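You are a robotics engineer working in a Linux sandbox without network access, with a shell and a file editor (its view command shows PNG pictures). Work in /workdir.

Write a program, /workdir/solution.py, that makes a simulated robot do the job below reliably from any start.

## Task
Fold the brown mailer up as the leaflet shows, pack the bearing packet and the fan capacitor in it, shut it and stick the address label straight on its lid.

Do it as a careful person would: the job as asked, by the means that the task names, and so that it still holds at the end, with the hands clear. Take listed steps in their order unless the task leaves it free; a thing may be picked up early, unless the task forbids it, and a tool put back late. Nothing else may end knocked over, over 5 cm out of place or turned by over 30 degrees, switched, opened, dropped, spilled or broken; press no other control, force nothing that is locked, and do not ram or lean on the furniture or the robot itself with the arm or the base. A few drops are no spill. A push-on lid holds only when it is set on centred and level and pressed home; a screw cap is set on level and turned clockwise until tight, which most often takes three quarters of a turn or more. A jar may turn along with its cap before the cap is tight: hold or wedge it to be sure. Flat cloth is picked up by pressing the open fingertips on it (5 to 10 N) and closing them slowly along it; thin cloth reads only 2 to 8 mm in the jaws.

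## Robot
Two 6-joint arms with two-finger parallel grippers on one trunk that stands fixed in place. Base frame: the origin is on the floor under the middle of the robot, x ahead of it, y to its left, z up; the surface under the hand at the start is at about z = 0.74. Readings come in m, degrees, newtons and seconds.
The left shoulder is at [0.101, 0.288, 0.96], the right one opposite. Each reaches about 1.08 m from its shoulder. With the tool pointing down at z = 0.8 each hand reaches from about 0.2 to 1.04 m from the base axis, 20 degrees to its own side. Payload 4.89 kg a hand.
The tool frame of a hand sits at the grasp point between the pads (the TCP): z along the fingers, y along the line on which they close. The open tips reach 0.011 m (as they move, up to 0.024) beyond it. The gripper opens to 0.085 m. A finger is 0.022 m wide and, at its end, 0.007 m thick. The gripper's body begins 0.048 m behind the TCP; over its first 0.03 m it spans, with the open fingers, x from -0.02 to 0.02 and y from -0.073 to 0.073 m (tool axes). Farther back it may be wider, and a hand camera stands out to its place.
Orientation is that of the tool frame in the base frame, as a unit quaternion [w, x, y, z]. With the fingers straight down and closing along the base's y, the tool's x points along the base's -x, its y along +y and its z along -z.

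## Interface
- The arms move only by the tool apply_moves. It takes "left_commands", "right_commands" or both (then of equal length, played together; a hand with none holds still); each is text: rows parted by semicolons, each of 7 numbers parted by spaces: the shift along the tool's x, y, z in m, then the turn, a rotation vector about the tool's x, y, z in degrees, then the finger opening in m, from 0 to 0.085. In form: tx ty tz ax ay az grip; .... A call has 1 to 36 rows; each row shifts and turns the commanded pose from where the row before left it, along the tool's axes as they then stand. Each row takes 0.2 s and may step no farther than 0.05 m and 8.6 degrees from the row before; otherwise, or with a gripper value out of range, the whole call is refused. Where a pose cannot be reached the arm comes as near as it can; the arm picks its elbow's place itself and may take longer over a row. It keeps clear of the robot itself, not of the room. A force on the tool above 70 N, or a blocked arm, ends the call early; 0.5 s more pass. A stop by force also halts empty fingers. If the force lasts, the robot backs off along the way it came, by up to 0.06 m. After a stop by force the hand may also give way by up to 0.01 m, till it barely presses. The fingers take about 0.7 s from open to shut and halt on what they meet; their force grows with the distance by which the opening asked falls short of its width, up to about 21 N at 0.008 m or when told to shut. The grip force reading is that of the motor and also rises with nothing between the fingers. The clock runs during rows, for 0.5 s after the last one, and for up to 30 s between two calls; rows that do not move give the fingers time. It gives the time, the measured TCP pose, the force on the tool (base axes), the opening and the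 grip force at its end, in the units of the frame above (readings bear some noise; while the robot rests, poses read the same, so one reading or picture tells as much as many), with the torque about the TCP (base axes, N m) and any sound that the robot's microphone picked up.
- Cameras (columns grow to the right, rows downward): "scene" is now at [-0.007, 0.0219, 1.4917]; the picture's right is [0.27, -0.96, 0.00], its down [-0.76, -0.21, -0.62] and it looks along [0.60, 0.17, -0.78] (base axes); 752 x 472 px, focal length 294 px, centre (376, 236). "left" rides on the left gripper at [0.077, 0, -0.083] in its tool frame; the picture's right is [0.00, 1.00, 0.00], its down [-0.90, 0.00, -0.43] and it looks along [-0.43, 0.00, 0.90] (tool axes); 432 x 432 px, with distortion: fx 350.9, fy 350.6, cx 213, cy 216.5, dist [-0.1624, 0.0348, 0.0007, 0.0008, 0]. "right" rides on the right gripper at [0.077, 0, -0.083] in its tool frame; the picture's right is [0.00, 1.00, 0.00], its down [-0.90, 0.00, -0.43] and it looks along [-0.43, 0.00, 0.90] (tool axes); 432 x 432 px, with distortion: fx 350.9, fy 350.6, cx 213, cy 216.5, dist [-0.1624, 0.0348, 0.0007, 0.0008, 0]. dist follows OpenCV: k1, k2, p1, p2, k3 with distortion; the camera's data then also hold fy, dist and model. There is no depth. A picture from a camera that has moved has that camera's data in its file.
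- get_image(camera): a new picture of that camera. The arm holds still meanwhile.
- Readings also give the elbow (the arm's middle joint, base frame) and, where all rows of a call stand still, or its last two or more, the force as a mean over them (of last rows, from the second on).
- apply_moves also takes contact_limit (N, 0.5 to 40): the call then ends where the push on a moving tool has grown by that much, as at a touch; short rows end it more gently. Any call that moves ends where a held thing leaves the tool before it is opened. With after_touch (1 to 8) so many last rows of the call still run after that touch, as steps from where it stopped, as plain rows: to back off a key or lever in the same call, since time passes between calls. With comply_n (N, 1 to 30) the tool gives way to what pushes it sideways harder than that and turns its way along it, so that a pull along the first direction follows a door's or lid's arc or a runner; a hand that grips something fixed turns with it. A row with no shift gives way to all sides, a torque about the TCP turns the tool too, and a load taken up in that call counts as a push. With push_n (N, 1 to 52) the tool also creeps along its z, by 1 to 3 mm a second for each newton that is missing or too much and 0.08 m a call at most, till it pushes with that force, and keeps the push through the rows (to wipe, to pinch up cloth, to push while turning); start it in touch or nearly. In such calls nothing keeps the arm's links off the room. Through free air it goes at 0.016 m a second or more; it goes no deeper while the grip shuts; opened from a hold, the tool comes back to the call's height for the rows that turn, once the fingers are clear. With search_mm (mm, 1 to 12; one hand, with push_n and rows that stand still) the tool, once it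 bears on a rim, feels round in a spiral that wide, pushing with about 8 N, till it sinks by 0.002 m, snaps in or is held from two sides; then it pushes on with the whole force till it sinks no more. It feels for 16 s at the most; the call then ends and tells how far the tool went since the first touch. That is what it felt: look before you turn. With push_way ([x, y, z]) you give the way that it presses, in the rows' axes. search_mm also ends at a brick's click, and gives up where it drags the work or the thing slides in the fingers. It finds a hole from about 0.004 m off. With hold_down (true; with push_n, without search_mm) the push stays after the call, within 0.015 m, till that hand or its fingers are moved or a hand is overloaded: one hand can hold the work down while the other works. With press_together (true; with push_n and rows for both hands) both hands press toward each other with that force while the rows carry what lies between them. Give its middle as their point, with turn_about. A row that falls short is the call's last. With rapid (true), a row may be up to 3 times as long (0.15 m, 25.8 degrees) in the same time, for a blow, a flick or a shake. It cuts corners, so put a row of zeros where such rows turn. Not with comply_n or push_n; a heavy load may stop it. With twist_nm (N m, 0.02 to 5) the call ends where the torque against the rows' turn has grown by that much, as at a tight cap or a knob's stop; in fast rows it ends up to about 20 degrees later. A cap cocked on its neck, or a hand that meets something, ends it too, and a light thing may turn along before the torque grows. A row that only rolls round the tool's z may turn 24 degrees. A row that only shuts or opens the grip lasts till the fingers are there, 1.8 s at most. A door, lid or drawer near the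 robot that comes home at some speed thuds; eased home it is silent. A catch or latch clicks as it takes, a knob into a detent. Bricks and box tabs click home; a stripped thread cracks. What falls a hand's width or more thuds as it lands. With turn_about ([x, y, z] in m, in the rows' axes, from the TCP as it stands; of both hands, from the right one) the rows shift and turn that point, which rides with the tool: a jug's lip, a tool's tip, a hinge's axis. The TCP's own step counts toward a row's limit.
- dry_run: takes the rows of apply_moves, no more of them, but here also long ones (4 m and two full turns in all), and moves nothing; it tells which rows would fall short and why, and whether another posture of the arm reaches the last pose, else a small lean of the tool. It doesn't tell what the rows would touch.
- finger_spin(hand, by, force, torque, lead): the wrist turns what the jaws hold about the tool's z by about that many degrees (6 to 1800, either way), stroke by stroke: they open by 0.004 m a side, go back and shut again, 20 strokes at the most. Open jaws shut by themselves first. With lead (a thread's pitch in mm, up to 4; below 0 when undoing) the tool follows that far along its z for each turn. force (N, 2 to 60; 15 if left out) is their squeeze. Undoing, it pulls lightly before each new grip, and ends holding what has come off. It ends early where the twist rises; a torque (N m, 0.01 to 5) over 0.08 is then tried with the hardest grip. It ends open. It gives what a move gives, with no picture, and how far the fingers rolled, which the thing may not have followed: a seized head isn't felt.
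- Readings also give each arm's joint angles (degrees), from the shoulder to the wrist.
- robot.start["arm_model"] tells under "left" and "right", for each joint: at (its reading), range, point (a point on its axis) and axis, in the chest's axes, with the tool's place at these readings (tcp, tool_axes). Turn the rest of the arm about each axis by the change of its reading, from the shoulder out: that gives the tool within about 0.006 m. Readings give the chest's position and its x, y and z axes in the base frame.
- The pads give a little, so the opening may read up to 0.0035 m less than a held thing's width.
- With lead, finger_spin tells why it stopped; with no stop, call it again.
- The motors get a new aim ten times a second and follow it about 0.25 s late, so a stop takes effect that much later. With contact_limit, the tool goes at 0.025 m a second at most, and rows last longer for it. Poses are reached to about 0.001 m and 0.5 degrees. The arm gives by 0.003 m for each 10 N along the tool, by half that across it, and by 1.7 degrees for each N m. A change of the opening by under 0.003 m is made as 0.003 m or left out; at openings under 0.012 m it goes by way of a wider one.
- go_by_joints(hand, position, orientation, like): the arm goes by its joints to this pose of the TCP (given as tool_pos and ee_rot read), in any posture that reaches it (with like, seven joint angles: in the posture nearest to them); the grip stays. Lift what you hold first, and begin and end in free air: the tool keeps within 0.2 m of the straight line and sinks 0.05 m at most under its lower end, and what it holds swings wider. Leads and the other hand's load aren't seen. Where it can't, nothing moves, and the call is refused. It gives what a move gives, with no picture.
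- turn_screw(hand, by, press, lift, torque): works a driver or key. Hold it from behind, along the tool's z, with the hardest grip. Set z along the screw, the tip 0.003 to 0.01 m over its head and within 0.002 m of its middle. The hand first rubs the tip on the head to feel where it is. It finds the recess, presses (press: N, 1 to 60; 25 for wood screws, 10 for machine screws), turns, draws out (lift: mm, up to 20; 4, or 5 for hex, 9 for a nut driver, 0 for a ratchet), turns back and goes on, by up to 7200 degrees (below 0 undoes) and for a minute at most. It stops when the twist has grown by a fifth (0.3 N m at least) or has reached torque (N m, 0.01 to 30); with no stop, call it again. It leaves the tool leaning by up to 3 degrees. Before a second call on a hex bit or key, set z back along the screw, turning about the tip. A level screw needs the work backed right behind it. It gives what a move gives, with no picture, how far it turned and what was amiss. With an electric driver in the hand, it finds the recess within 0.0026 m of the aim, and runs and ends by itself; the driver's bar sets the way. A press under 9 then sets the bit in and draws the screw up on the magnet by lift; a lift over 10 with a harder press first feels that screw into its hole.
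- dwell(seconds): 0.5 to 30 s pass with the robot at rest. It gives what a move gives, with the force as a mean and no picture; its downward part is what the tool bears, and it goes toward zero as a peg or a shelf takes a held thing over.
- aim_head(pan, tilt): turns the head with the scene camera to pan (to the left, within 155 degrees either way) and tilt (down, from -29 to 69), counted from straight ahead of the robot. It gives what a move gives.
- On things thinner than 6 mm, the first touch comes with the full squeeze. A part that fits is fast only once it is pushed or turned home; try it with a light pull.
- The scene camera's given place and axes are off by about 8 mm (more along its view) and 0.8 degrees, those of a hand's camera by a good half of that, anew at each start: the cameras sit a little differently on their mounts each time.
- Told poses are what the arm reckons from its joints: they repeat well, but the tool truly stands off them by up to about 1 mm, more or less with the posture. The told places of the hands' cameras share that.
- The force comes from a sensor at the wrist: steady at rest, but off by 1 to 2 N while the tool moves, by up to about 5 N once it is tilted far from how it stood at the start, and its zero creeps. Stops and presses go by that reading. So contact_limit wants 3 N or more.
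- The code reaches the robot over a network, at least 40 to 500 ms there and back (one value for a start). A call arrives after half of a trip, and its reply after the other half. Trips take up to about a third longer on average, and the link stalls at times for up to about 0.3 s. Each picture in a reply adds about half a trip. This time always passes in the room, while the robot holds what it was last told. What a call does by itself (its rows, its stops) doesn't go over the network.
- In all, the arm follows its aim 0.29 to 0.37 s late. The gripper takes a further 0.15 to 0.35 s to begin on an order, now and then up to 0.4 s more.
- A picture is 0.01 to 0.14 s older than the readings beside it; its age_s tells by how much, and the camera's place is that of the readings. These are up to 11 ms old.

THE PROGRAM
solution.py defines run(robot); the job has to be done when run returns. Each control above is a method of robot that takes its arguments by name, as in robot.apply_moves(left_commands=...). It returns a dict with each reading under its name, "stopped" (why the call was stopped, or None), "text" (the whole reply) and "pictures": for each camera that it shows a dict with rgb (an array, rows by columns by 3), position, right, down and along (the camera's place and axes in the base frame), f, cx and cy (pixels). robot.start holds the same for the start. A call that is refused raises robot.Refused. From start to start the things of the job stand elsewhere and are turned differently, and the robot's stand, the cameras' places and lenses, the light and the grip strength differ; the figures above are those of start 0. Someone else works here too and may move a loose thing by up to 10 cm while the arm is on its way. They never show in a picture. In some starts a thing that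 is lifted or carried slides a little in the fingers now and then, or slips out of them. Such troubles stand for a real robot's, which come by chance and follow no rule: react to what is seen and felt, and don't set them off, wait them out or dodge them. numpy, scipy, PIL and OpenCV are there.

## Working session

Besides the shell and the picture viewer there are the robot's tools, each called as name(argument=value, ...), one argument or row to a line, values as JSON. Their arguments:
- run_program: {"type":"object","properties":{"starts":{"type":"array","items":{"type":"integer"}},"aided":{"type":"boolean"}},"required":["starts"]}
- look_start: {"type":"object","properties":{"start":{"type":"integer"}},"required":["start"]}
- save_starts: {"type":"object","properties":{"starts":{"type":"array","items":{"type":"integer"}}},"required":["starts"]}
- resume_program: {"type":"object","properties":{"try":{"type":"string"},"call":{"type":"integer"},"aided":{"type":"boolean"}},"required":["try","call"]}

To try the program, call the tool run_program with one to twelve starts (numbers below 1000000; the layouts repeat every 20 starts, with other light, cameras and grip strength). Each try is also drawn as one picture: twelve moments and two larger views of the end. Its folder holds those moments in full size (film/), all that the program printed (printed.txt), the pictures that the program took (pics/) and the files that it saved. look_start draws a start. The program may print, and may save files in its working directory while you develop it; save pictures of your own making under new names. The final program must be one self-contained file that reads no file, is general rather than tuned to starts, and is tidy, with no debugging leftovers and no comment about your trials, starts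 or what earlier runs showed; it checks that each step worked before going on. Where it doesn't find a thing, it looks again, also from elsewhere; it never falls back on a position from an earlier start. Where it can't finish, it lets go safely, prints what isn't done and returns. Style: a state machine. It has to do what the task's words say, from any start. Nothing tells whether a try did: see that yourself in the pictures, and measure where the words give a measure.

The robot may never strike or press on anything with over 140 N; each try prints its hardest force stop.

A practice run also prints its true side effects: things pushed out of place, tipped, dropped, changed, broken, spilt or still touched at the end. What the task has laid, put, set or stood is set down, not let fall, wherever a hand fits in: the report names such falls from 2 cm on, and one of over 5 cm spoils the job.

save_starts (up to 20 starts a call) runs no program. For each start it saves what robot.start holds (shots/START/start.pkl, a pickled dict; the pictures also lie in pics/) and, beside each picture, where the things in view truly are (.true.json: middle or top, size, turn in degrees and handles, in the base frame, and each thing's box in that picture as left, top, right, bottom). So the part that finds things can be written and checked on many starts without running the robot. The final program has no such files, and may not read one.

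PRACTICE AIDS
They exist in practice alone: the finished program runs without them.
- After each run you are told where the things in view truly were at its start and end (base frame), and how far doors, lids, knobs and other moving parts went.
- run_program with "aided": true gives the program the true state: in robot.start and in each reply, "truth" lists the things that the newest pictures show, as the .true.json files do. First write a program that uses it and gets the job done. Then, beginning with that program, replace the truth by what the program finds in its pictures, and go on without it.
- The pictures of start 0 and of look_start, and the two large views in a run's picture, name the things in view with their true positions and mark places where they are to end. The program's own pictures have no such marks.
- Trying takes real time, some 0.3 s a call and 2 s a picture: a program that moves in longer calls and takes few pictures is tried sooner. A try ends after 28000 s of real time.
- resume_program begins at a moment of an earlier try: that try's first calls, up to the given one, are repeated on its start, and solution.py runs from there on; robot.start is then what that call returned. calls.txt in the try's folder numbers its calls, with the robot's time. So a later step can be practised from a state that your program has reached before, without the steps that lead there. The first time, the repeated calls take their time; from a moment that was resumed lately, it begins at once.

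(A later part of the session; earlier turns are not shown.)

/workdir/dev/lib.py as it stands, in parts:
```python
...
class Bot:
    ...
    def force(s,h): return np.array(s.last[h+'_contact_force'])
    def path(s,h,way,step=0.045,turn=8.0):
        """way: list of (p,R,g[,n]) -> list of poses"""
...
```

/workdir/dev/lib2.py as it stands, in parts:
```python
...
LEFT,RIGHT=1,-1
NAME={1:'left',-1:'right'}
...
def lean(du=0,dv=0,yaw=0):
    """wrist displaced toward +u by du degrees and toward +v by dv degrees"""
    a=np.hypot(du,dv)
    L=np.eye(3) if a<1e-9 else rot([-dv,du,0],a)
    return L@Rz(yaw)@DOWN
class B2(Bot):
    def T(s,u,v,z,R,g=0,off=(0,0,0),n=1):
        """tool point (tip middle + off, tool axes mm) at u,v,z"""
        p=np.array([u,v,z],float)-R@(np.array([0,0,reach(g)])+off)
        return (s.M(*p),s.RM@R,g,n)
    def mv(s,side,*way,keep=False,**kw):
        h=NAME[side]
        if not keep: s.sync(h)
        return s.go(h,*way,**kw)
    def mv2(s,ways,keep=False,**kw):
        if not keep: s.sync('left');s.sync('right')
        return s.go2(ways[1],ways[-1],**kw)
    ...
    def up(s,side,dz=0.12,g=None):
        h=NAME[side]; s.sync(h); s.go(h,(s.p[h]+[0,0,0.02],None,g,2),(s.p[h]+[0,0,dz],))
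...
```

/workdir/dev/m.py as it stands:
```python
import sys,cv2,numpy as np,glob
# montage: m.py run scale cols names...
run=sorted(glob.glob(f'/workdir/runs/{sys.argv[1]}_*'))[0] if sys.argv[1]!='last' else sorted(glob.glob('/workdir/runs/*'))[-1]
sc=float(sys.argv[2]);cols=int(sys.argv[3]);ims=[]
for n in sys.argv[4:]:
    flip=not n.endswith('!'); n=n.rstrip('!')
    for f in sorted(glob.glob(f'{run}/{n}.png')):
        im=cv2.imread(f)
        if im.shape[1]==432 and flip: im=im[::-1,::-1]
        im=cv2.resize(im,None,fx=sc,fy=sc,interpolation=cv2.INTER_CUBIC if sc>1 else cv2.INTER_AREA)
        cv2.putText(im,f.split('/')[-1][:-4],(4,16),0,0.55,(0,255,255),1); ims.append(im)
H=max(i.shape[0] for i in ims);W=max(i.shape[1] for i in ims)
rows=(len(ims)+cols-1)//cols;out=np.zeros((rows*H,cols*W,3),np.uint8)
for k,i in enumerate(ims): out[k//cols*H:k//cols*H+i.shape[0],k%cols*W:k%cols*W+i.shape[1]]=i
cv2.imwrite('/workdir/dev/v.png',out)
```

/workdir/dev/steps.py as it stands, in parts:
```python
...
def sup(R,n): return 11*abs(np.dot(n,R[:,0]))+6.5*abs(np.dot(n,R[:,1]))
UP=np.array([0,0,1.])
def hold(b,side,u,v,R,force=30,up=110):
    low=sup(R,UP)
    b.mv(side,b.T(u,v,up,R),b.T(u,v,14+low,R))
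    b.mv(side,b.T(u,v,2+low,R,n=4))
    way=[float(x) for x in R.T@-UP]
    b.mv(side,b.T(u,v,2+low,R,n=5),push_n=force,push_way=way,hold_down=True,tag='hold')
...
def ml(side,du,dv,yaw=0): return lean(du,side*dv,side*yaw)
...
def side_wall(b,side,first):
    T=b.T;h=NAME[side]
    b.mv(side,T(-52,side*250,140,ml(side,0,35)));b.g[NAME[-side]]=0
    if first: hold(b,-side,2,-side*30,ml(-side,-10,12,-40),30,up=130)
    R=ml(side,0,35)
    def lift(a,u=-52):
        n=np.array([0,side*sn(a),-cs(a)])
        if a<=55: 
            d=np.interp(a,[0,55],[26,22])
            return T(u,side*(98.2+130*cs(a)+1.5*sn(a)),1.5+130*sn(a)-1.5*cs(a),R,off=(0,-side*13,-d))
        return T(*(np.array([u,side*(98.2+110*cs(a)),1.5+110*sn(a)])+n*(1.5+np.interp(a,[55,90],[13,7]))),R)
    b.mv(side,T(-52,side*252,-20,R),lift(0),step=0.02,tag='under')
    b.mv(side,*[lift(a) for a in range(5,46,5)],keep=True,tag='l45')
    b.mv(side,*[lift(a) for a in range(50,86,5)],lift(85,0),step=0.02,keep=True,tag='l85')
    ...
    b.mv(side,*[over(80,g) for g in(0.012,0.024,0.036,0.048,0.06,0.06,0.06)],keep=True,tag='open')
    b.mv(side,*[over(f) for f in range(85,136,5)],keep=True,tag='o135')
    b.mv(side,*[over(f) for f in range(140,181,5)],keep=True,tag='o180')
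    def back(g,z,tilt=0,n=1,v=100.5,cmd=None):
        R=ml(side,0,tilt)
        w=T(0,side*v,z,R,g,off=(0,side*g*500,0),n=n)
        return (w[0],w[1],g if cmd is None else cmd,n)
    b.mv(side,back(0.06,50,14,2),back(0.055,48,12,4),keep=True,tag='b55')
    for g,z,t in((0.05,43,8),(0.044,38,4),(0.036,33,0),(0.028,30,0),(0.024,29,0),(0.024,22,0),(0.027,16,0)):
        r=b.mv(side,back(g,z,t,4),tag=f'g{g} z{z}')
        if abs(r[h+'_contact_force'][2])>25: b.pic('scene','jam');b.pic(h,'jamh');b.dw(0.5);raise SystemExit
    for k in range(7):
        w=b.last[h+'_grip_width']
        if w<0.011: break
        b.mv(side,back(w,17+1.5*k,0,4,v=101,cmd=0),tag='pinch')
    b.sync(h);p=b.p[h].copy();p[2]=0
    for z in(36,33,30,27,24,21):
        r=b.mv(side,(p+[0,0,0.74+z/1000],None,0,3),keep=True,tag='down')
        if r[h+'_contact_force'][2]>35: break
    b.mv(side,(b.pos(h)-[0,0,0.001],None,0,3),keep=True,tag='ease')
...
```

resume_program(
  try="020_start0",
  call=87,
  aided=true,
)

```text
start 0: the program ran to its end; ended at 333 s after 67 calls; force stops 0; side effects: spares box left side is still touched; spares box left inner is still touched; picture: runs/027_start0/film.png
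truly, at the start (base frame, m): brown mailer middle [0.49, 0.082, 0.741], turned -89.0 degrees; bearing packet middle [0.679, 0.474, 0.749], turned 154.0 degrees; brown mailer inside top [0.494, 0.082, 0.743], turned -89.0 degrees; fan capacitor middle [0.579, 0.408, 0.749], turned 7.0 degrees; address label middle [0.745, -0.123, 0.81], turned -117.0 degrees; brown mailer right lid wing middle [0.677, -0.027, 0.741], turned to 0.0 degrees (shut 90.0, open 0.0); brown mailer right back ear middle [0.583, -0.04, 0.741], turned to 0.0 degrees (shut 90.0, open 0.0); brown mailer left inner wall middle [0.489, 0.281, 0.741], turned to 0.0 degrees (shut 90.0, open 0.0); label feeder middle [0.794, -0.147, 0.792], turned -117.0 degrees; brown mailer right wall top middle [0.492, -0.083, 0.741], turned to 0.0 degrees (shut 90.0, open 0.0); brown mailer right outer wall middle [0.492, -0.048, 0.741], turned to 0.0 degrees (shut 90.0, open 0.0); brown mailer lid middle [0.675, 0.083, 0.741], turned to -0.0 degrees (shut 90.0, open 0.0); brown mailer right inner wall middle [0.492, -0.118, 0.741], turned to 0.0 degrees (shut 90.0, open 0.0); brown mailer left wall top middle [0.489, 0.246, 0.741], turned to 0.0 degrees (shut 90.0, open 0.0); brown mailer back wall middle [0.584, 0.083, 0.741], turned to -0.0 degrees (shut 90.0, open 0.0); brown mailer tuck flap middle [0.763, 0.084, 0.741], turned to -0.0 degrees (shut 90.0, open 0.0)
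truly, at the end (base frame, m): brown mailer middle [0.448, 0.183, 0.931], turned -99.0 degrees; bearing packet middle [0.679, 0.474, 0.749], turned 154.0 degrees; fan capacitor middle [0.579, 0.408, 0.749], turned 7.0 degrees; address label middle [0.745, -0.123, 0.81], turned -117.0 degrees; brown mailer left outer wall middle [0.486, 0.273, 0.965], turned to 89.1 degrees (shut 90.0, open 0.0); brown mailer left inner wall middle [0.486, 0.261, 0.965], turned to 92.2 degrees (shut 90.0, open 0.0); brown mailer left front ear middle [0.462, 0.27, 0.99], turned to 89.5 degrees (shut 90.0, open 0.0); brown mailer left wall top middle [0.51, 0.264, 0.985], turned to 77.7 degrees (shut 90.0, open 0.0); brown mailer left back ear middle [0.508, 0.27, 0.937], turned to 89.5 degrees (shut 90.0, open 0.0); brown mailer front wall middle [0.43, 0.177, 0.999], turned to 88.0 degrees (shut 90.0, open 0.0); brown mailer left lid wing middle [0.599, 0.266, 0.977], turned to 7.5 degrees (shut 90.0, open 0.0); brown mailer back wall middle [0.512, 0.176, 0.905], turned to 87.9 degrees (shut 90.0, open 0.0); brown mailer lid middle [0.583, 0.158, 0.96], turned to -1.5 degrees (shut 90.0, open 0.0); brown mailer right inner wall middle [0.458, 0.087, 0.941], turned to 99.2 degrees (shut 90.0, open 0.0); brown mailer right front ear middle [0.433, 0.084, 0.966], turned to 89.5 degrees (shut 90.0, open 0.0); brown mailer right wall top middle [0.48, 0.077, 0.96], turned to 80.0 degrees (shut 90.0, open 0.0)
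truly, parts that move: brown mailer right lid wing turns from 90 (shut) to 0 (open) degrees: 0 at the start, 0 to 0 on the way, 0 at the end; brown mailer right back ear turns from 90 (shut) to 0 (open) degrees: 0 at the start, 0 to 90.1 on the way, 89.5 at the end; brown mailer left inner wall turns from 90 (shut) to 0 (open) degrees: 0 at the start, 0 to 101.3 on the way, 92.2 at the end; brown mailer right wall top turns from 90 (shut) to 0 (open) degrees: 0 at the start, 0 to 97.9 on the way, 80 at the end; brown mailer right outer wall turns from 90 (shut) to 0 (open) degrees: 0 at the start, 0 to 90.4 on the way, 89.6 at the end; brown mailer lid turns from 90 (shut) to 0 (open) degrees: -0 at the start, -1.5 to 1 on the way, -1.5 at the end; brown mailer right inner wall turns from 90 (shut) to 0 (open) degrees: 0 at the start, 0 to 110.2 on the way, 99.2 at the end; brown mailer left wall top turns from 90 (shut) to 0 (open) degrees: 0 at the start, 0 to 99.7 on the way, 77.7 at the end
```

```bash
cd /workdir; dev/l | tail -n +15; python3 dev/m.py last 1 1 s2
```

```text
[248] g0.027 z16 r:1.0,-87.2,39.5 F=0.8,1.5,1.5 w=27.9
[250] pinch r:0.6,-88.3,39.9 F=2.1,-3.3,-0.4 w=23.1 | Rt=89 Ri=75
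[252] pinch r:0.1,-90.9,41.3 F=4.8,-7.7,-4.1 w=15.6 | Rt=71 Ri=102
[253] pinch r:-0.8,-93.8,42.0 e=-0.8,-0.6,-2.5 F=5.1,-5.5,-10.0 w=9.5 | Ri=110 @[0.432,0.05,0.742]-91.0t0
[255] down r:-0.9,-93.7,41.6 e=-0.1,0.1,5.6 F=-1.0,-9.5,7.9 w=9.5 | @[0.432,0.05,0.741]-91.0t0
[256] down r:-0.9,-93.6,41.6 e=-0.1,0.2,8.6 F=-1.5,-10.2,12.9 w=9.5
[257] down r:-0.8,-93.6,41.6 e=-0.0,0.2,11.6 F=-3.3,-11.6,21.3 w=9.5
[259] down r:-0.7,-93.4,40.5 e=0.1,0.4,13.5 F=-1.0,-11.2,24.6 w=9.5 heard=click, click | Rt=80 Ri=101
[260] down r:-0.7,-93.3,38.6 e=0.1,0.5,14.6 F=-2.4,-12.3,28.3 w=9.5
[261] down r:-0.4,-93.2,35.3 e=0.4,0.6,14.3 F=-3.5,-12.9,27.9 w=9.5
[263] ease r:-0.4,-93.3,35.3 F=4.1,-6.8,-7.8 w=9.5 | F=87 B=87
[266] dw l:-2.4,35.0,146.3 e=-0.4,-0.5,-11.9 F=-0.6,2.0,-1.1 r:-0.4,-90.1,37.8 e=-0.1,3.1,3.5 F=-0.9,-0.0,-0.8 w=9.5 | @[0.431,0.054,0.743]-91.0t0
[271] under l:-51.8,240.4,-9.3 e=0.2,2.6,-0.4 F=-0.6,7.6,-2.9 | @[0.431,0.052,0.743]-91.0t1
[274] l45 l:-52.3,203.7,85.8 F=-0.4,4.2,-2.9 | Lo=34 Lt=10 Li=10 @[0.43,0.054,0.745]-91.0t1
[277] l85 l:-0.5,131.5,128.8 F=-0.8,3.8,-2.5 | Lo=82 Lt=5 Li=4 eLF=89 eLB=89 @[0.431,0.053,0.744]-91.0t0
[279] open l:-0.5,149.7,110.9 F=-1.0,3.3,-1.8 w=60.5 | Lo=85 @[0.43,0.053,0.743]-91.0t1
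[282] o135 l:-1.0,105.2,106.7 F=-0.3,4.4,-1.2 w=60.9 | Lo=90 Lt=30 Li=13 @[0.43,0.053,0.743]-91.0t0
[284] o180 l:-0.6,87.3,80.8 F=0.0,3.2,1.1 w=60.5 | Lt=74 @[0.43,0.053,0.743]-91.0t1
[286] b55 l:-0.4,79.3,72.4 F=-0.9,3.4,2.6 w=56.4 | Lt=89 Li=9 @[0.43,0.052,0.743]-91.0t1
[288] g0.05 z43 l:-0.1,79.5,68.0 F=-0.5,6.1,4.0 w=51.3 | Lt=99 @[0.431,0.052,0.742]-91.0t1
[290] g0.044 z38 l:-0.0,80.5,62.2 F=0.1,7.1,7.5 w=46.2 | Li=20 @[0.431,0.051,0.742]-91.0t1
[292] g0.036 z33 l:0.2,82.9,57.3 F=-0.7,8.6,9.8 w=38.4 | Li=35
[294] g0.028 z30 l:0.2,86.5,53.6 F=-0.4,9.1,10.0 w=30.9 | Li=47
[296] g0.024 z29 l:0.3,88.2,52.8 F=-1.5,8.9,8.8 w=27.2 | Li=53
[297] g0.024 z22 l:-0.2,88.4,46.1 F=-0.1,8.4,9.0 w=26.9 | Li=57 @[0.431,0.051,0.743]-91.0t1
[300] g0.027 z16 l:-0.9,87.8,38.6 F=1.2,8.2,4.2 w=29.9 | @[0.43,0.052,0.743]-91.0t1
[301] pinch l:-0.5,87.2,39.0 F=-2.5,13.1,3.2 w=25.8 | Lt=94 Li=67 @[0.431,0.049,0.742]-91.0t0
[303] pinch l:0.1,87.9,41.2 F=-0.9,12.3,-0.2 w=25.2 | Lt=92 Li=70 @[0.431,0.05,0.744]-91.0t0
[304] pinch l:-0.0,88.4,44.1 F=-0.3,13.4,-1.2 w=23.5 | Lt=87 Li=77 @[0.431,0.05,0.745]-91.0t1
[306] pinch l:-0.4,89.8,45.2 F=-0.4,14.1,-1.1 w=21.8 | Lt=81 Li=85 @[0.431,0.05,0.746]-91.0t1
[309] pinch l:-0.3,90.3,47.1 F=0.2,15.4,-2.7 w=20.1 | Lt=77 Li=91 @[0.431,0.05,0.747]-91.0t2
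[310] pinch l:0.3,91.0,48.6 F=-0.7,14.1,-2.9 w=19.0 | Li=93 @[0.431,0.051,0.748]-91.0t2
[312] pinch l:0.3,91.5,50.4 F=-0.7,14.3,-3.1 w=18.4 | Lt=74 Li=95 @[0.431,0.051,0.749]-91.0t2
[313] down l:0.2,90.7,39.3 e=-0.1,-0.8,3.3 F=-0.6,15.1,7.4 w=18.4 | @[0.431,0.049,0.742]-91.0t0
[315] down l:0.2,90.6,39.2 e=-0.1,-0.9,6.2 F=-2.5,15.7,13.9 w=18.4
[316] down l:0.3,90.5,39.2 e=0.0,-1.0,9.2 F=-4.2,16.4,22.2 w=18.4 | @[0.431,0.049,0.742]-91.0t1
[317] down l:0.6,90.4,36.9 e=0.3,-1.1,9.9 F=-3.4,13.8,24.1 w=18.4
[319] down l:1.4,90.2,34.4 e=1.1,-1.3,10.4 F=-3.8,14.3,24.9 w=18.7
[320] down l:1.6,90.1,32.3 e=1.3,-1.4,11.3 F=-1.9,15.2,25.9 w=19.0
[322] ease l:1.5,90.4,32.4 F=-0.4,16.0,1.0 w=18.0 | Lt=72 Li=100 @[0.431,0.049,0.743]-91.0t1
[323] dw l:1.5,90.4,32.4 F=-0.6,16.0,1.2 w=17.7 r:-0.3,-95.0,37.1 e=0.0,-1.8,2.8 F=-1.0,-15.8,-0.6 w=9.5 | @[0.431,0.048,0.743]-91.0t1
[326] carry l:91.3,90.5,32.1 F=-1.5,16.1,1.3 w=16.7 r:89.0,-95.1,37.2 F=0.6,-15.3,0.3 w=9.5 | @[0.521,0.047,0.743]-91.0t1
[329] off l:91.6,87.5,152.5 e=0.3,-3.0,0.4 F=0.1,0.7,-0.4 w=25.8 r:88.3,-91.5,158.1 e=-0.7,3.6,0.9 F=-0.4,0.1,-0.2 w=25.5 | Lo=88 Lt=75 Li=84 Ri=99 @[0.493,0.051,0.844]-96.0t48
[333] dw l:50.1,219.9,244.2 F=-0.1,-0.2,0.0 w=17.3 r:50.5,-220.1,244.2 F=0.1,0.5,-1.1 | lid=-2 Lt=78 Li=92 @[0.448,0.183,0.931]-99.0t50
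```

```bash
cd /workdir
python3 - <<'E'
s=open('dev/steps.py').read()
i=s.index("    for k in range(7):")
s=s[:i]+'''    out=b.RM@[0,side,0];p=b.p[h].copy();v=87.
    for k in range(10):
        F=(b.force(h)-F0)@out
        dv=np.clip((F+8)*0.25,-1,2.5);dv=min(dv,98-v);v+=dv
        p=p+out*dv/1000+[0,0,0.001*(k<4)]
        r=b.mv(side,(p,None,0,2),(p,None,0,2),keep=True,tag='pinch');p=b.p[h].copy()
        if r[h+'_grip_width']<0.011: break
    for k in range(9):
        F=(b.force(h)-F0)@out
        p=p+out*np.clip(F*0.1,-1,1)/1000-[0,0,0.003]
        r=b.mv(side,(p,None,0,3),keep=True,tag='down')
        if b.pos(h)[2]<0.74+0.033 or r[h+'_contact_force'][2]>40: break
    b.mv(side,(b.pos(h)-[0,0,0.001],None,0,3),keep=True,tag='ease')
    if first:
        b.mv(side,(None,None,0.03,4),(b.pos(h)+[0,0,0.12],),keep=True)
    b.up(-side,0.13)
'''
s=s.replace("    if first: hold(b,-side,2,-side*30,ml(-side,-10,12,-40),30,up=130)\n","    if first: hold(b,-side,2,-side*30,ml(-side,-10,12,-40),30,up=130)\n    else: hold(b,-side,6,-side*40,ml(-side,-8,12,-90),30,up=130)\n")
s=s.replace("    for g,z,t in((0.05,43,8)","    F0=b.force(h)\n    for g,z,t in((0.05,43,8)")
s=s.replace("r=b.mv(side,back(g,z,t,4),tag","r=b.mv(side,back(g,z,t,4),keep=True,tag")
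s=s.replace("b.mv(side,T(-52,side*250,140,ml(side,0,35)));b.g[NAME[-side]]=0","b.mv2({side:[T(-52,side*250,140,ml(side,0,35))],-side:[T(0,-side*120,160,ml(-side,-8,12,-40))]})")
open('dev/steps.py','w').write(s)
E
cat > solution.py <<'E'
import sys,re; sys.path.insert(0,'/workdir/dev')
from steps import *
def run(robot):
    b=B2(robot)
    b.tp();b.g={'left':0,'right':0}
    side_wall(b,RIGHT,True)
    side_wall(b,LEFT,False)
    b.pic('scene','s1');b.dw(0.5)
    d=b.RM@[0.09,0,0]
    b.mv2({s:[(b.pos(NAME[s])+[0,0,0.002],None,0,2),(b.pos(NAME[s])+d+[0,0,0.002],None,0,8),(b.pos(NAME[s])+d,None,0,3)] for s in(1,-1)},tag='carry')
    b.mv2({s:[(None,None,0.03,4),(b.pos(NAME[s])+[0,0,0.12],)] for s in(1,-1)},tag='off')
    b.mv2({s:[b.T(50,s*220,220,lean())] for s in(1,-1)})
    b.pic('scene','s2');b.dw(0.5)
E
```

```text
(no output)
```

resume_program(
  try="020_start0",
  call=87,
  aided=true,
)

```text
start 0: the program ran to its end; ended at 344 s after 70 calls; force stops 0; side effects: none; picture: runs/028_start0/film.png
truly, at the start (base frame, m): brown mailer middle [0.49, 0.082, 0.741], turned -89.0 degrees; bearing packet middle [0.679, 0.474, 0.749], turned 154.0 degrees; brown mailer inside top [0.494, 0.082, 0.743], turned -89.0 degrees; fan capacitor middle [0.579, 0.408, 0.749], turned 7.0 degrees; address label middle [0.745, -0.123, 0.81], turned -117.0 degrees; brown mailer right lid wing middle [0.677, -0.027, 0.741], turned to 0.0 degrees (shut 90.0, open 0.0); brown mailer right back ear middle [0.583, -0.04, 0.741], turned to 0.0 degrees (shut 90.0, open 0.0); brown mailer left inner wall middle [0.489, 0.281, 0.741], turned to 0.0 degrees (shut 90.0, open 0.0); label feeder middle [0.794, -0.147, 0.792], turned -117.0 degrees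; brown mailer right wall top middle [0.492, -0.083, 0.741], turned to 0.0 degrees (shut 90.0, open 0.0); brown mailer right outer wall middle [0.492, -0.048, 0.741], turned to 0.0 degrees (shut 90.0, open 0.0); brown mailer lid middle [0.675, 0.083, 0.741], turned to -0.0 degrees (shut 90.0, open 0.0); brown mailer right inner wall middle [0.492, -0.118, 0.741], turned to 0.0 degrees (shut 90.0, open 0.0); brown mailer left wall top middle [0.489, 0.246, 0.741], turned to 0.0 degrees (shut 90.0, open 0.0); brown mailer back wall middle [0.584, 0.083, 0.741], turned to -0.0 degrees (shut 90.0, open 0.0); brown mailer tuck flap middle [0.763, 0.084, 0.741], turned to -0.0 degrees (shut 90.0, open 0.0)
truly, at the end (base frame, m): brown mailer middle [0.524, 0.047, 0.741], turned -91.0 degrees; bearing packet middle [0.679, 0.474, 0.749], turned 154.0 degrees; brown mailer inside top [0.528, 0.047, 0.743], turned -91.0 degrees; fan capacitor middle [0.579, 0.408, 0.749], turned 7.0 degrees; address label middle [0.745, -0.123, 0.81], turned -117.0 degrees; brown mailer right lid wing middle [0.584, -0.064, 0.865], turned to 0.0 degrees (shut 90.0, open 0.0); brown mailer left lid wing middle [0.585, 0.156, 0.865], turned to 7.5 degrees (shut 90.0, open 0.0); brown mailer right wall top middle [0.522, -0.048, 0.805], turned to 85.5 degrees (shut 90.0, open 0.0); brown mailer left wall top middle [0.526, 0.142, 0.805], turned to 84.3 degrees (shut 90.0, open 0.0); brown mailer tuck flap middle [0.586, 0.046, 0.952], turned to -0.0 degrees (shut 90.0, open 0.0); brown mailer right front ear middle [0.487, -0.047, 0.772], turned to 89.5 degrees (shut 90.0, open 0.0); brown mailer right outer wall middle [0.521, -0.051, 0.773], turned to 89.6 degrees (shut 90.0, open 0.0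); brown mailer left front ear middle [0.491, 0.143, 0.772], turned to 89.5 degrees (shut 90.0, open 0.0); brown mailer left outer wall middle [0.526, 0.146, 0.773], turned to 89.6 degrees (shut 90.0, open 0.0); brown mailer right inner wall middle [0.522, -0.044, 0.774], turned to 93.9 degrees (shut 90.0, open 0.0); brown mailer left inner wall middle [0.525, 0.139, 0.774], turned to 95.0 degrees (shut 90.0, open 0.0)
truly, parts that move: brown mailer right lid wing turns from 90 (shut) to 0 (open) degrees: 0 at the start, 0 to 0 on the way, 0 at the end; brown mailer right back ear turns from 90 (shut) to 0 (open) degrees: 0 at the start, 0 to 90.1 on the way, 89.5 at the end; brown mailer left inner wall turns from 90 (shut) to 0 (open) degrees: 0 at the start, 0 to 109.5 on the way, 95 at the end; brown mailer right wall top turns from 90 (shut) to 0 (open) degrees: 0 at the start, 0 to 98.2 on the way, 85.5 at the end; brown mailer right outer wall turns from 90 (shut) to 0 (open) degrees: 0 at the start, 0 to 90.4 on the way, 89.6 at the end; brown mailer lid turns from 90 (shut) to 0 (open) degrees: -0 at the start, -0 to 1 on the way, 0.8 at the end; brown mailer right inner wall turns from 90 (shut) to 0 (open) degrees: 0 at the start, 0 to 109.4 on the way, 93.9 at the end; brown mailer left wall top turns from 90 (shut) to 0 (open) degrees: 0 at the start, 0 to 99.4 on the way, 84.3 at the end
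```

```bash
cd /workdir; dev/l 'hold|pinch|down|ease|dw|carry|off|z16'; python3 dev/m.py last 1 1 s2
```

```text
[219] hold l:-2.4,35.4,28.1 F=-6.1,4.1,31.3 | F=85 B=83 eLF=82 eRF=83 eLB=84 eRB=83 wL=8 @[0.431,0.049,0.741]-91.0t0
[249] g0.027 z16 r:0.1,-86.7,40.4 F=-0.3,1.5,1.3 w=27.9 | B=86 Ro=89 Rt=98 Ri=60 eRF=90 eRB=90 @[0.432,0.049,0.741]-91.0t0
[251] pinch r:0.3,-89.4,40.6 F=-0.8,-1.7,0.4 w=22.1 | Rt=88 Ri=77
[253] pinch r:0.2,-92.4,41.6 F=-0.2,-3.0,0.7 w=15.6 | Rt=73 Ri=99
[254] pinch r:0.3,-95.0,42.2 F=-1.3,-4.9,0.6 w=9.2 | Rt=71 Ri=109
[256] down r:0.3,-95.1,42.2 e=0.3,-0.5,2.3 F=-3.6,-5.4,10.2 w=9.2
[257] down r:0.4,-95.2,42.2 e=0.4,0.1,5.3 F=-1.7,-1.8,13.6 w=9.2
[258] down r:0.4,-95.2,41.8 e=0.4,0.5,7.9 F=-4.1,-3.2,21.7 w=9.2 | Rt=74 Ri=107
[260] down r:0.4,-95.2,41.0 e=0.4,0.9,10.1 F=-5.8,-1.3,26.8 w=9.2 heard=click, click | F=87 Rt=81 Ri=100
[261] down r:0.7,-95.1,38.8 e=0.7,1.3,10.9 F=-4.3,-1.0,27.6 w=9.2 | B=88 Ri=98
[262] down r:1.2,-95.2,35.9 e=1.2,1.5,11.0 F=-3.2,-0.6,27.8 w=9.2 | Rt=83 @[0.433,0.049,0.741]-91.0t0
[264] down r:1.6,-95.1,33.0 e=1.6,1.8,11.1 F=-3.5,-0.7,28.9 w=9.2 | Ri=96
[265] down r:1.9,-95.4,30.3 e=1.9,1.7,11.4 F=-0.5,1.3,28.6 w=9.2 | Rt=85
[266] ease r:1.9,-95.3,30.3 F=-3.2,-0.4,5.8 w=9.2
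[280] hold r:2.8,-45.3,27.6 F=-8.6,-4.7,30.1 | Ri=94
[309] g0.027 z16 l:-0.4,86.8,40.2 F=-0.1,-0.5,2.3 w=27.2 | Lo=89 Lt=98 Li=60 eLF=90 eLB=90 @[0.434,0.049,0.741]-90.0t0
[311] pinch l:0.1,89.0,40.5 F=-2.0,2.7,1.2 w=23.1 | Lt=91 Li=73
[313] pinch l:-0.0,92.1,42.0 F=0.2,3.9,0.9 w=17.3 | Lt=76 Li=96
[316] pinch l:0.0,95.2,42.5 F=0.7,5.6,0.2 w=9.2 | Lt=71 Li=110
[317] down l:0.0,95.2,42.5 e=0.0,1.2,2.6 F=-4.9,6.6,12.6 w=9.2
[319] down l:0.0,95.2,42.4 e=0.0,0.7,5.5 F=-3.9,3.7,16.4 w=9.5
[320] down l:0.2,95.3,41.4 e=0.2,0.5,7.5 F=-5.6,4.9,23.5 w=9.5 | Lt=77 Li=104
[321] down l:0.4,95.3,41.0 e=0.4,0.1,10.1 F=-5.4,2.0,28.1 w=9.5 heard=click, click | F=89 Lt=81 Li=99 @[0.434,0.049,0.741]-91.0t0
[323] down l:1.0,95.2,37.9 e=1.0,-0.1,10.0 F=-5.6,3.0,28.5 w=9.5
[324] down l:1.2,95.2,35.9 e=1.2,-0.3,11.0 F=-3.5,3.8,28.6 w=9.5
[325] down l:1.7,95.2,33.0 e=1.7,-0.5,11.1 F=-3.3,0.8,28.9 w=9.5 | Lt=83 Li=97
[327] down l:1.8,95.6,30.0 e=1.8,-0.1,11.1 F=-2.8,0.6,28.6 w=9.5 | @[0.435,0.049,0.741]-91.0t0
[329] ease l:1.9,95.6,30.0 F=0.9,0.2,3.4 w=9.5
[332] dw l:2.0,95.7,30.0 F=-3.2,1.5,8.6 w=9.2 r:4.0,-44.5,146.5 e=-0.8,-0.1,-11.1 F=-0.5,-1.2,-0.8 | @[0.434,0.049,0.741]-91.0t0
[336] carry l:92.5,95.2,30.1 F=-0.1,-0.5,2.8 w=9.2 r:93.7,-44.6,146.7 F=-1.7,-0.7,-0.9 | @[0.524,0.047,0.741]-91.0t0
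[339] off l:91.6,95.4,147.1 e=-0.8,0.2,-3.0 F=-0.4,0.1,0.0 w=30.3 r:93.1,-45.2,265.9 F=-1.6,-0.3,-0.6 w=29.9 | Li=95
[344] dw l:50.6,219.7,245.6 F=0.1,0.0,0.5 r:51.2,-219.7,244.7 F=-0.1,0.5,-0.2
```

```bash
cd /workdir
tail -2 runs/028*/calls.txt
cat >> dev/steps.py <<'E'
HU,HZ=63.,64.6
def lidpt(phi,a,v,d):
    return np.array([HU+a*cs(phi)-d*sn(phi),v,HZ+a*sn(phi)+d*cs(phi)])
def wingpose(b,side,phi,al,g,a=80,r=30,cmd=None,n=1):
    R=rot([0,1,0],-(phi-90))@Rz(side*(al-90))@DOWN
    w=b.T(*lidpt(phi,a,side*(87+r*cs(al)),r*sn(al)),R,g)
    return (w[0],w[1],g if cmd is None else cmd,n)
E
cat > solution.py <<'E'
import sys,re; sys.path.insert(0,'/workdir/dev')
from steps import *
def run(robot):
    b=B2(robot)
    b.tp();b.g={'left':0,'right':0}
    S=(1,-1);W=wingpose
    b.mv2({s:[W(b,s,89,3,0.03,a=190),W(b,s,89,3,0.03)] for s in S},tag='in')
    b.mv2({s:[W(b,s,89,3,0.003,cmd=0,n=6)] for s in S},tag='shut',keep=True)
    for a0,a1 in((5,45),(50,95)): b.mv2({s:[W(b,s,89,al,0.003,cmd=0) for al in range(a0,a1+1,5)] for s in S},tag='fold',keep=True)
    b.pic('scene','s0')
    for p0,p1 in((90,110),(115,125),(130,135),(140,145)): b.mv2({s:[W(b,s,p,95 if p<135 else 91,0.003,cmd=0) for p in range(p0,p1+1,5)] for s in S},tag='lid',keep=True)
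    b.pic('scene','s1');b.dw(5)
    b.mv2({s:[W(b,s,145,91,0.014,n=4),W(b,s,145,91,0.014,a=135,n=5)] for s in S},tag='off',keep=True)
    b.dw(3);b.pic('scene','s2');b.dw(3)
E
```

```text
156 343.1 s get_image
157 344.3 s dwell
```

resume_program(
  try="028_start0",
  call=157,
  aided=true,
)

```text
start 0: the program ran to its end; ended at 378 s after 15 calls; force stops 0; side effects: none; picture: runs/029_start0/film.png
truly, at the start (base frame, m): brown mailer middle [0.49, 0.082, 0.741], turned -89.0 degrees; bearing packet middle [0.679, 0.474, 0.749], turned 154.0 degrees; brown mailer inside top [0.494, 0.082, 0.743], turned -89.0 degrees; fan capacitor middle [0.579, 0.408, 0.749], turned 7.0 degrees; address label middle [0.745, -0.123, 0.81], turned -117.0 degrees; brown mailer right lid wing middle [0.677, -0.027, 0.741], turned to 0.0 degrees (shut 90.0, open 0.0); brown mailer right back ear middle [0.583, -0.04, 0.741], turned to 0.0 degrees (shut 90.0, open 0.0); brown mailer left inner wall middle [0.489, 0.281, 0.741], turned to 0.0 degrees (shut 90.0, open 0.0); label feeder middle [0.794, -0.147, 0.792], turned -117.0 degrees; brown mailer right wall top middle [0.492, -0.083, 0.741], turned to 0.0 degrees (shut 90.0, open 0.0); brown mailer right outer wall middle [0.492, -0.048, 0.741], turned to 0.0 degrees (shut 90.0, open 0.0); brown mailer lid middle [0.675, 0.083, 0.741], turned to -0.0 degrees (shut 90.0, open 0.0); brown mailer right inner wall middle [0.492, -0.118, 0.741], turned to 0.0 degrees (shut 90.0, open 0.0); brown mailer left wall top middle [0.489, 0.246, 0.741], turned to 0.0 degrees (shut 90.0, open 0.0); brown mailer back wall middle [0.584, 0.083, 0.741], turned to -0.0 degrees (shut 90.0, open 0.0); brown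 mailer tuck flap middle [0.763, 0.084, 0.741], turned to -0.0 degrees (shut 90.0, open 0.0)
truly, at the end (base frame, m): brown mailer middle [0.527, 0.047, 0.741], turned -91.0 degrees; brown mailer inside top [0.531, 0.047, 0.743], turned -91.0 degrees; address label middle [0.745, -0.123, 0.81], turned -117.0 degrees; brown mailer left lid wing middle [0.534, 0.135, 0.839], turned to 86.6 degrees (shut 90.0, open 0.0); brown mailer right lid wing middle [0.53, -0.042, 0.839], turned to 86.6 degrees (shut 90.0, open 0.0); brown mailer left wall top middle [0.529, 0.142, 0.805], turned to 84.4 degrees (shut 90.0, open 0.0); brown mailer right wall top middle [0.525, -0.048, 0.805], turned to 85.5 degrees (shut 90.0, open 0.0); brown mailer left front ear middle [0.495, 0.142, 0.772], turned to 89.5 degrees (shut 90.0, open 0.0); brown mailer right front ear middle [0.491, -0.048, 0.772], turned to 89.5 degrees (shut 90.0, open 0.0); brown mailer tuck flap middle [0.499, 0.047, 0.923], turned to -0.0 degrees (shut 90.0, open 0.0); brown mailer left inner wall middle [0.529, 0.138, 0.774], turned to 95.0 degrees (shut 90.0, open 0.0); brown mailer right inner wall middle [0.525, -0.045, 0.774], turned to 93.9 degrees (shut 90.0, open 0.0); brown mailer left outer wall middle [0.529, 0.145, 0.773], turned to 89.6 degrees (shut 90.0, open 0.0); brown mailer right outer wall middle [0.525, -0.052, 0.773], turned to 89.6 degrees (shut 90.0, open 0.0); brown mailer front wall middle [0.465, 0.048, 0.773], turned to 89.4 degrees (shut 90.0, open 0.0); brown mailer lid middle [0.551, 0.046, 0.852], turned to 35.7 degrees (shut 90.0, open 0.0)
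truly, parts that move: brown mailer right lid wing turns from 90 (shut) to 0 (open) degrees: 0 at the start, 0 to 94.8 on the way, 86.6 at the end; brown mailer right back ear turns from 90 (shut) to 0 (open) degrees: 0 at the start, 0 to 90.1 on the way, 89.6 at the end; brown mailer left inner wall turns from 90 (shut) to 0 (open) degrees: 0 at the start, 0 to 109.5 on the way, 95 at the end; brown mailer right wall top turns from 90 (shut) to 0 (open) degrees: 0 at the start, 0 to 98.2 on the way, 85.5 at the end; brown mailer right outer wall turns from 90 (shut) to 0 (open) degrees: 0 at the start, 0 to 90.4 on the way, 89.6 at the end; brown mailer lid turns from 90 (shut) to 0 (open) degrees: -0 at the start, -0.3 to 53.6 on the way, 35.7 at the end; brown mailer right inner wall turns from 90 (shut) to 0 (open) degrees: 0 at the start, 0 to 109.4 on the way, 93.9 at the end; brown mailer left wall top turns from 90 (shut) to 0 (open) degrees: 0 at the start, 0 to 99.4 on the way, 84.4 at the end
```

```bash
cd /workdir; dev/l; grep -c 'out of reach' $(ls -d runs/* | tail -1)/texts.txt; python3 dev/m.py last 0.8 2 s1 s2
```

```text
[348] in l:63.2,116.3,168.8 F=0.3,0.3,0.3 w=29.9 r:62.6,-117.2,168.6 F=0.1,-0.3,0.3 w=29.9 | Lo=90 Lt=84 Li=95 Ro=90 Rt=86 Ri=94 eLF=90 eRF=90 eLB=90 eRB=90 wL=8 @[0.524,0.047,0.741]-91.0t0
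[350] shut l:63.0,116.5,168.9 F=0.3,0.8,0.5 w=2.7 r:62.6,-117.2,168.8 F=-0.3,-0.3,0.0 w=2.7 | wL=3 wR=3
[353] fold l:43.2,108.7,169.2 F=0.2,0.3,-0.1 w=3.1 r:42.8,-107.9,169.1 F=0.0,-1.1,-0.5 w=3.1 | wL=44 wR=45 @[0.524,0.047,0.742]-91.0t0
[356] fold l:34.9,84.5,169.5 F=-0.1,0.3,0.4 w=3.1 r:34.5,-84.7,169.3 F=-1.1,-0.7,0.3 w=3.1 | wL=94 wR=95 @[0.525,0.046,0.742]-91.0t0
[358] lid l:-0.4,84.7,153.6 F=0.2,-0.2,2.3 w=3.1 r:-1.7,-84.5,153.3 F=0.9,0.7,0.9 w=3.1 | lid=18 @[0.527,0.046,0.742]-91.0t0
[359] lid l:-21.1,84.8,133.7 F=0.9,1.4,2.4 w=3.1 r:-22.1,-84.7,132.9 F=0.6,-1.6,0.0 w=3.1 | lid=34 @[0.527,0.047,0.742]-91.0t0
[360] lid l:-31.5,87.2,117.9 F=-0.0,1.7,1.6 w=3.1 r:-32.3,-86.2,118.0 F=0.3,-0.9,1.5 w=3.1 | wL=90 wR=91
[362] lid l:-39.4,87.1,100.6 F=-0.3,3.1,1.6 w=3.1 r:-40.1,-86.3,100.5 F=0.0,-0.2,0.5 w=3.1
[367] dw l:-39.5,87.1,100.6 F=-1.6,2.2,1.3 w=3.1 r:-40.2,-86.4,100.5 F=0.0,-0.1,0.8 w=3.1 | lid=54
[370] off l:-84.6,87.6,131.7 F=-1.2,4.0,-1.5 w=13.9 r:-85.5,-87.4,131.5 F=-0.8,-2.3,-0.5 w=13.9 | F=89 lid=36 wL=87 wR=87 @[0.527,0.047,0.741]-91.0t0
[374] dw l:-84.5,87.5,131.8 F=-1.6,4.1,-1.4 w=13.9 r:-85.3,-87.3,131.6 F=-0.9,-2.0,-0.2 w=13.9
[378] dw l:-84.4,87.6,131.8 F=-1.7,3.9,-1.3 w=13.9 r:-85.3,-87.3,131.6 F=-0.8,-2.2,-0.2 w=13.9
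0
```

View /workdir/dev/v.png

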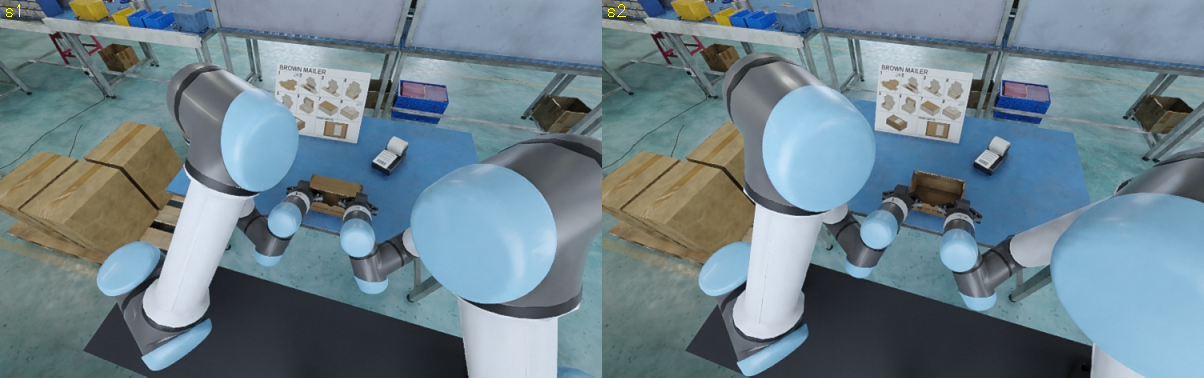

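```bash
cd /workdir
tail -1 runs/029*/calls.txt
cat >> dev/steps.py <<'E'
LL,LT=119.7,55.7
def tucktip(th,be):
    return np.array([HU-LL*cs(th)-LT*cs(th-be),0,HZ+LL*sn(th)+LT*sn(th-be)])
def hold_at(b,side,p,R,force=30,up=50):
    p=np.array(p,float)
    b.mv(side,b.T(*(p+[0,0,up]),R),b.T(*(p+[0,0,8]),R))
    b.mv(side,b.T(*(p+[0,0,-1]),R,n=4),keep=True)
    b.mv(side,(None,None,None,5),push_n=force,push_way=[float(x) for x in R.T@-UP],hold_down=True,keep=True,tag='hold')
E
cat > solution.py <<'E'
import sys,re; sys.path.insert(0,'/workdir/dev')
from steps import *
def run(robot):
    b=B2(robot);T=b.T
    b.tp();b.g={'left':0.014,'right':0.014}
    S=(1,-1);W=wingpose
    b.mv2({s:[W(b,s,145,91,0.014,a=160),T(-80,s*170,190,ml(s,-25,15))] for s in S})
    RH=lean(0,45,0)
    b.mv2({1:[T(-45,150,150,RH)],-1:[T(-90,-60,240,lean(10,0)),T(-75,0,250,lean(35,0))]})
    hold_at(b,LEFT,(-45,90.5,66.5+4.6),RH)
    def on(th,be,du,d=12,gap=0):
        return T(*tucktip(th,be),lean(du,0),off=(-11-gap,0,-d))
    b.mv(RIGHT,on(54,0,42,gap=12))
    b.mv(RIGHT,on(54,0,42,gap=-6,n=1) if 0 else on(54,0,42,gap=-6),contact_limit=4,step=0.003,keep=True,tag='touch')
    b.pic('scene','s0')
    p=b.loc(b.pos('right'));p0=b.loc(on(54,0,42)[0]);e=(p0-p)@[-cs(42),0,sn(42)];log('touch depth',e)
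    for th,be,du in((50,6,40),(47,12,36),(46,20,33),(45,30,28),(44,45,22),(43,60,16),(42,75,10),(41,90,4),(40,100,0),(39,108,-3)):
        b.mv(RIGHT,on(th,be,du,gap=-e*max(0,1-be/90)-1.5*max(0,1-be/45)),step=0.005,keep=True,tag=f'{th},{be}')
    b.pic('scene','s1');b.dw(3)
E
```

```text
172 377.9 s dwell
```

resume_program(
  try="029_start0",
  call=172,
  aided=true,
)

```text
start 0: the program ran to its end; ended at 410 s after 20 calls; force stops 0; side effects: spares box left side is still touched; spares box left roll is still touched; spares box flap is still touched; picture: runs/030_start0/film.png
truly, at the start (base frame, m): brown mailer middle [0.49, 0.082, 0.741], turned -89.0 degrees; bearing packet middle [0.679, 0.474, 0.749], turned 154.0 degrees; brown mailer inside top [0.494, 0.082, 0.743], turned -89.0 degrees; fan capacitor middle [0.579, 0.408, 0.749], turned 7.0 degrees; address label middle [0.745, -0.123, 0.81], turned -117.0 degrees; brown mailer right lid wing middle [0.677, -0.027, 0.741], turned to 0.0 degrees (shut 90.0, open 0.0); brown mailer right back ear middle [0.583, -0.04, 0.741], turned to 0.0 degrees (shut 90.0, open 0.0); brown mailer left inner wall middle [0.489, 0.281, 0.741], turned to 0.0 degrees (shut 90.0, open 0.0); label feeder middle [0.794, -0.147, 0.792], turned -117.0 degrees; brown mailer right wall top middle [0.492, -0.083, 0.741], turned to 0.0 degrees (shut 90.0, open 0.0); brown mailer right outer wall middle [0.492, -0.048, 0.741], turned to 0.0 degrees (shut 90.0, open 0.0); brown mailer lid middle [0.675, 0.083, 0.741], turned to -0.0 degrees (shut 90.0, open 0.0); brown mailer right inner wall middle [0.492, -0.118, 0.741], turned to 0.0 degrees (shut 90.0, open 0.0); brown mailer left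 wall top middle [0.489, 0.246, 0.741], turned to 0.0 degrees (shut 90.0, open 0.0); brown mailer back wall middle [0.584, 0.083, 0.741], turned to -0.0 degrees (shut 90.0, open 0.0); brown mailer tuck flap middle [0.763, 0.084, 0.741], turned to -0.0 degrees (shut 90.0, open 0.0)
truly, at the end (base frame, m): brown mailer middle [0.529, 0.044, 0.742], turned -91.0 degrees; bearing packet middle [0.679, 0.474, 0.749], turned 154.0 degrees; brown mailer inside top [0.533, 0.043, 0.744], turned -91.0 degrees; fan capacitor middle [0.579, 0.408, 0.749], turned 7.0 degrees; address label middle [0.745, -0.123, 0.81], turned -117.0 degrees; brown mailer left wall top middle [0.53, 0.139, 0.805], turned to 84.5 degrees (shut 90.0, open 0.0); brown mailer left lid wing middle [0.534, 0.132, 0.837], turned to 87.0 degrees (shut 90.0, open 0.0); brown mailer front wall middle [0.467, 0.045, 0.773], turned to 89.5 degrees (shut 90.0, open 0.0); brown mailer left outer wall middle [0.53, 0.142, 0.773], turned to 89.6 degrees (shut 90.0, open 0.0); brown mailer left inner wall middle [0.53, 0.135, 0.774], turned to 94.9 degrees (shut 90.0, open 0.0); brown mailer tuck flap middle [0.495, 0.045, 0.919], turned to 2.5 degrees (shut 90.0, open 0.0); brown mailer lid middle [0.551, 0.044, 0.852], turned to 38.7 degrees (shut 90.0, open 0.0); brown mailer right lid wing middle [0.532, -0.044, 0.838], turned to 87.0 degrees (shut 90.0, open 0.0); brown mailer right wall top middle [0.527, -0.051, 0.806], turned to 85.5 degrees (shut 90.0, open 0.0); brown mailer right inner wall middle [0.528, -0.048, 0.775], turned to 93.9 degrees (shut 90.0, open 0.0); brown mailer right outer wall middle [0.527, -0.055, 0.775], turned to 89.6 degrees (shut 90.0, open 0.0)
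truly, parts that move: brown mailer right lid wing turns from 90 (shut) to 0 (open) degrees: 0 at the start, 0 to 94.8 on the way, 87 at the end; brown mailer right back ear turns from 90 (shut) to 0 (open) degrees: 0 at the start, 0 to 0 on the way, 0 at the end; brown mailer left inner wall turns from 90 (shut) to 0 (open) degrees: 0 at the start, 0 to 95 on the way, 94.9 at the end; brown mailer right wall top turns from 90 (shut) to 0 (open) degrees: 0 at the start, 0 to 85.5 on the way, 85.5 at the end; brown mailer right outer wall turns from 90 (shut) to 0 (open) degrees: 0 at the start, 0 to 89.6 on the way, 89.6 at the end; brown mailer lid turns from 90 (shut) to 0 (open) degrees: -0 at the start, -0.3 to 53.6 on the way, 38.7 at the end; brown mailer right inner wall turns from 90 (shut) to 0 (open) degrees: 0 at the start, 0 to 93.9 on the way, 93.9 at the end; brown mailer left wall top turns from 90 (shut) to 0 (open) degrees: 0 at the start, 0 to 84.5 on the way, 84.5 at the end
```

```bash
cd /workdir; dev/l; grep -c 'out of reach' $(ls -d runs/* | tail -1)/texts.txt; python3 dev/m.py last 0.8 2 s0 s1
```

```text
[387] hold l:-45.6,108.0,83.7 e=-0.6,0.4,-3.5 F=-6.7,4.8,30.1 | F=89 B=91 lid=36 Lo=90 Lt=84 Li=95 Rt=86 Ri=94 wL=87 wR=87 @[0.527,0.043,0.743]-91.0t1
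[390] touch r:-42.7,-0.0,226.5 e=-7.1,-0.0,7.6 F=-2.6,1.8,-1.6 STOP
touch depth -4.3198098390661555
[392] 50,6 r:-57.1,0.2,213.0 F=-1.6,1.6,-1.0 | @[0.528,0.043,0.743]-91.0t1
[393] 47,12 r:-68.7,0.2,201.5 F=-1.1,1.2,-1.6
[396] 46,20 r:-74.3,0.6,191.6 F=-1.6,1.4,-1.2
[397] 45,30 r:-81.1,0.2,180.1 F=-1.1,1.6,-0.5
[399] 44,45 r:-86.1,0.2,161.8 F=-1.2,1.2,-0.3 | lid=34
[400] 43,60 r:-85.9,0.5,144.2 F=-0.8,1.0,-0.3
[402] 42,75 r:-81.4,0.8,127.9 F=-0.3,-0.5,0.7 | Ro=90
[404] 41,90 r:-73.8,0.3,113.0 F=0.1,-0.1,0.3 | lid=37 @[0.528,0.043,0.742]-91.0t1
[405] 40,100 r:-67.3,0.2,105.1 F=-0.1,0.1,1.6 | @[0.528,0.043,0.742]-91.0t0
[406] 39,108 r:-62.0,0.6,100.4 F=-2.1,-1.1,4.1 | lid=39 tuck=2
[410] dw l:-44.1,108.3,83.7 F=-2.2,4.1,29.6 r:-62.0,0.7,100.2 F=-2.1,-0.8,3.6 | @[0.529,0.044,0.742]-91.0t0
0
```

```bash
cd /workdir; cat > solution.py <<'E'
import sys,re; sys.path.insert(0,'/workdir/dev')
from steps import *
def run(robot):
    b=B2(robot);T=b.T
    b.tp();b.g={'left':0.014,'right':0.014}
    S=(1,-1);W=wingpose;G=0.04
    b.mv2({s:[W(b,s,145,91,0.014,a=160),T(-80,s*170,200,ml(s,-25,15))] for s in S})
    RH=lean(25,45,0);k=63.1+sup(RH,[1,0,0])
    b.mv2({1:[T(20,190,200,lean(10,30)),T(110,100,130,RH),T(k+15,0,54,RH),T(k,0,54,RH,n=4)],-1:[T(-110,-60,260,lean(10,0),G),T(-70,0,250,lean(65,0),G)]},tag='in')
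    def on(th,be,du,d=10,gap=0):
        return T(*tucktip(th,be),lean(du,0),G,off=(-11-gap,0,-d))
    b.mv(RIGHT,on(59,0,72,gap=12),on(59,0,72),step=0.01,keep=True,tag='at')
    for th,be,du in((50,3,68),(42,4,62),(36,5,56),(39,22,42),(41,35,34),(42,48,27),(42,60,20),(42,75,12),(41,90,4),(40,100,0),(39,108,-3)):
        b.mv(RIGHT,on(th,be,du,d=18 if th<50 else 14),step=0.005,keep=True,tag=f'{th},{be}')
        if be==5: b.pic('scene','s0')
    b.pic('scene','s1');b.dw(3)
E
```

```text
(no output)
```

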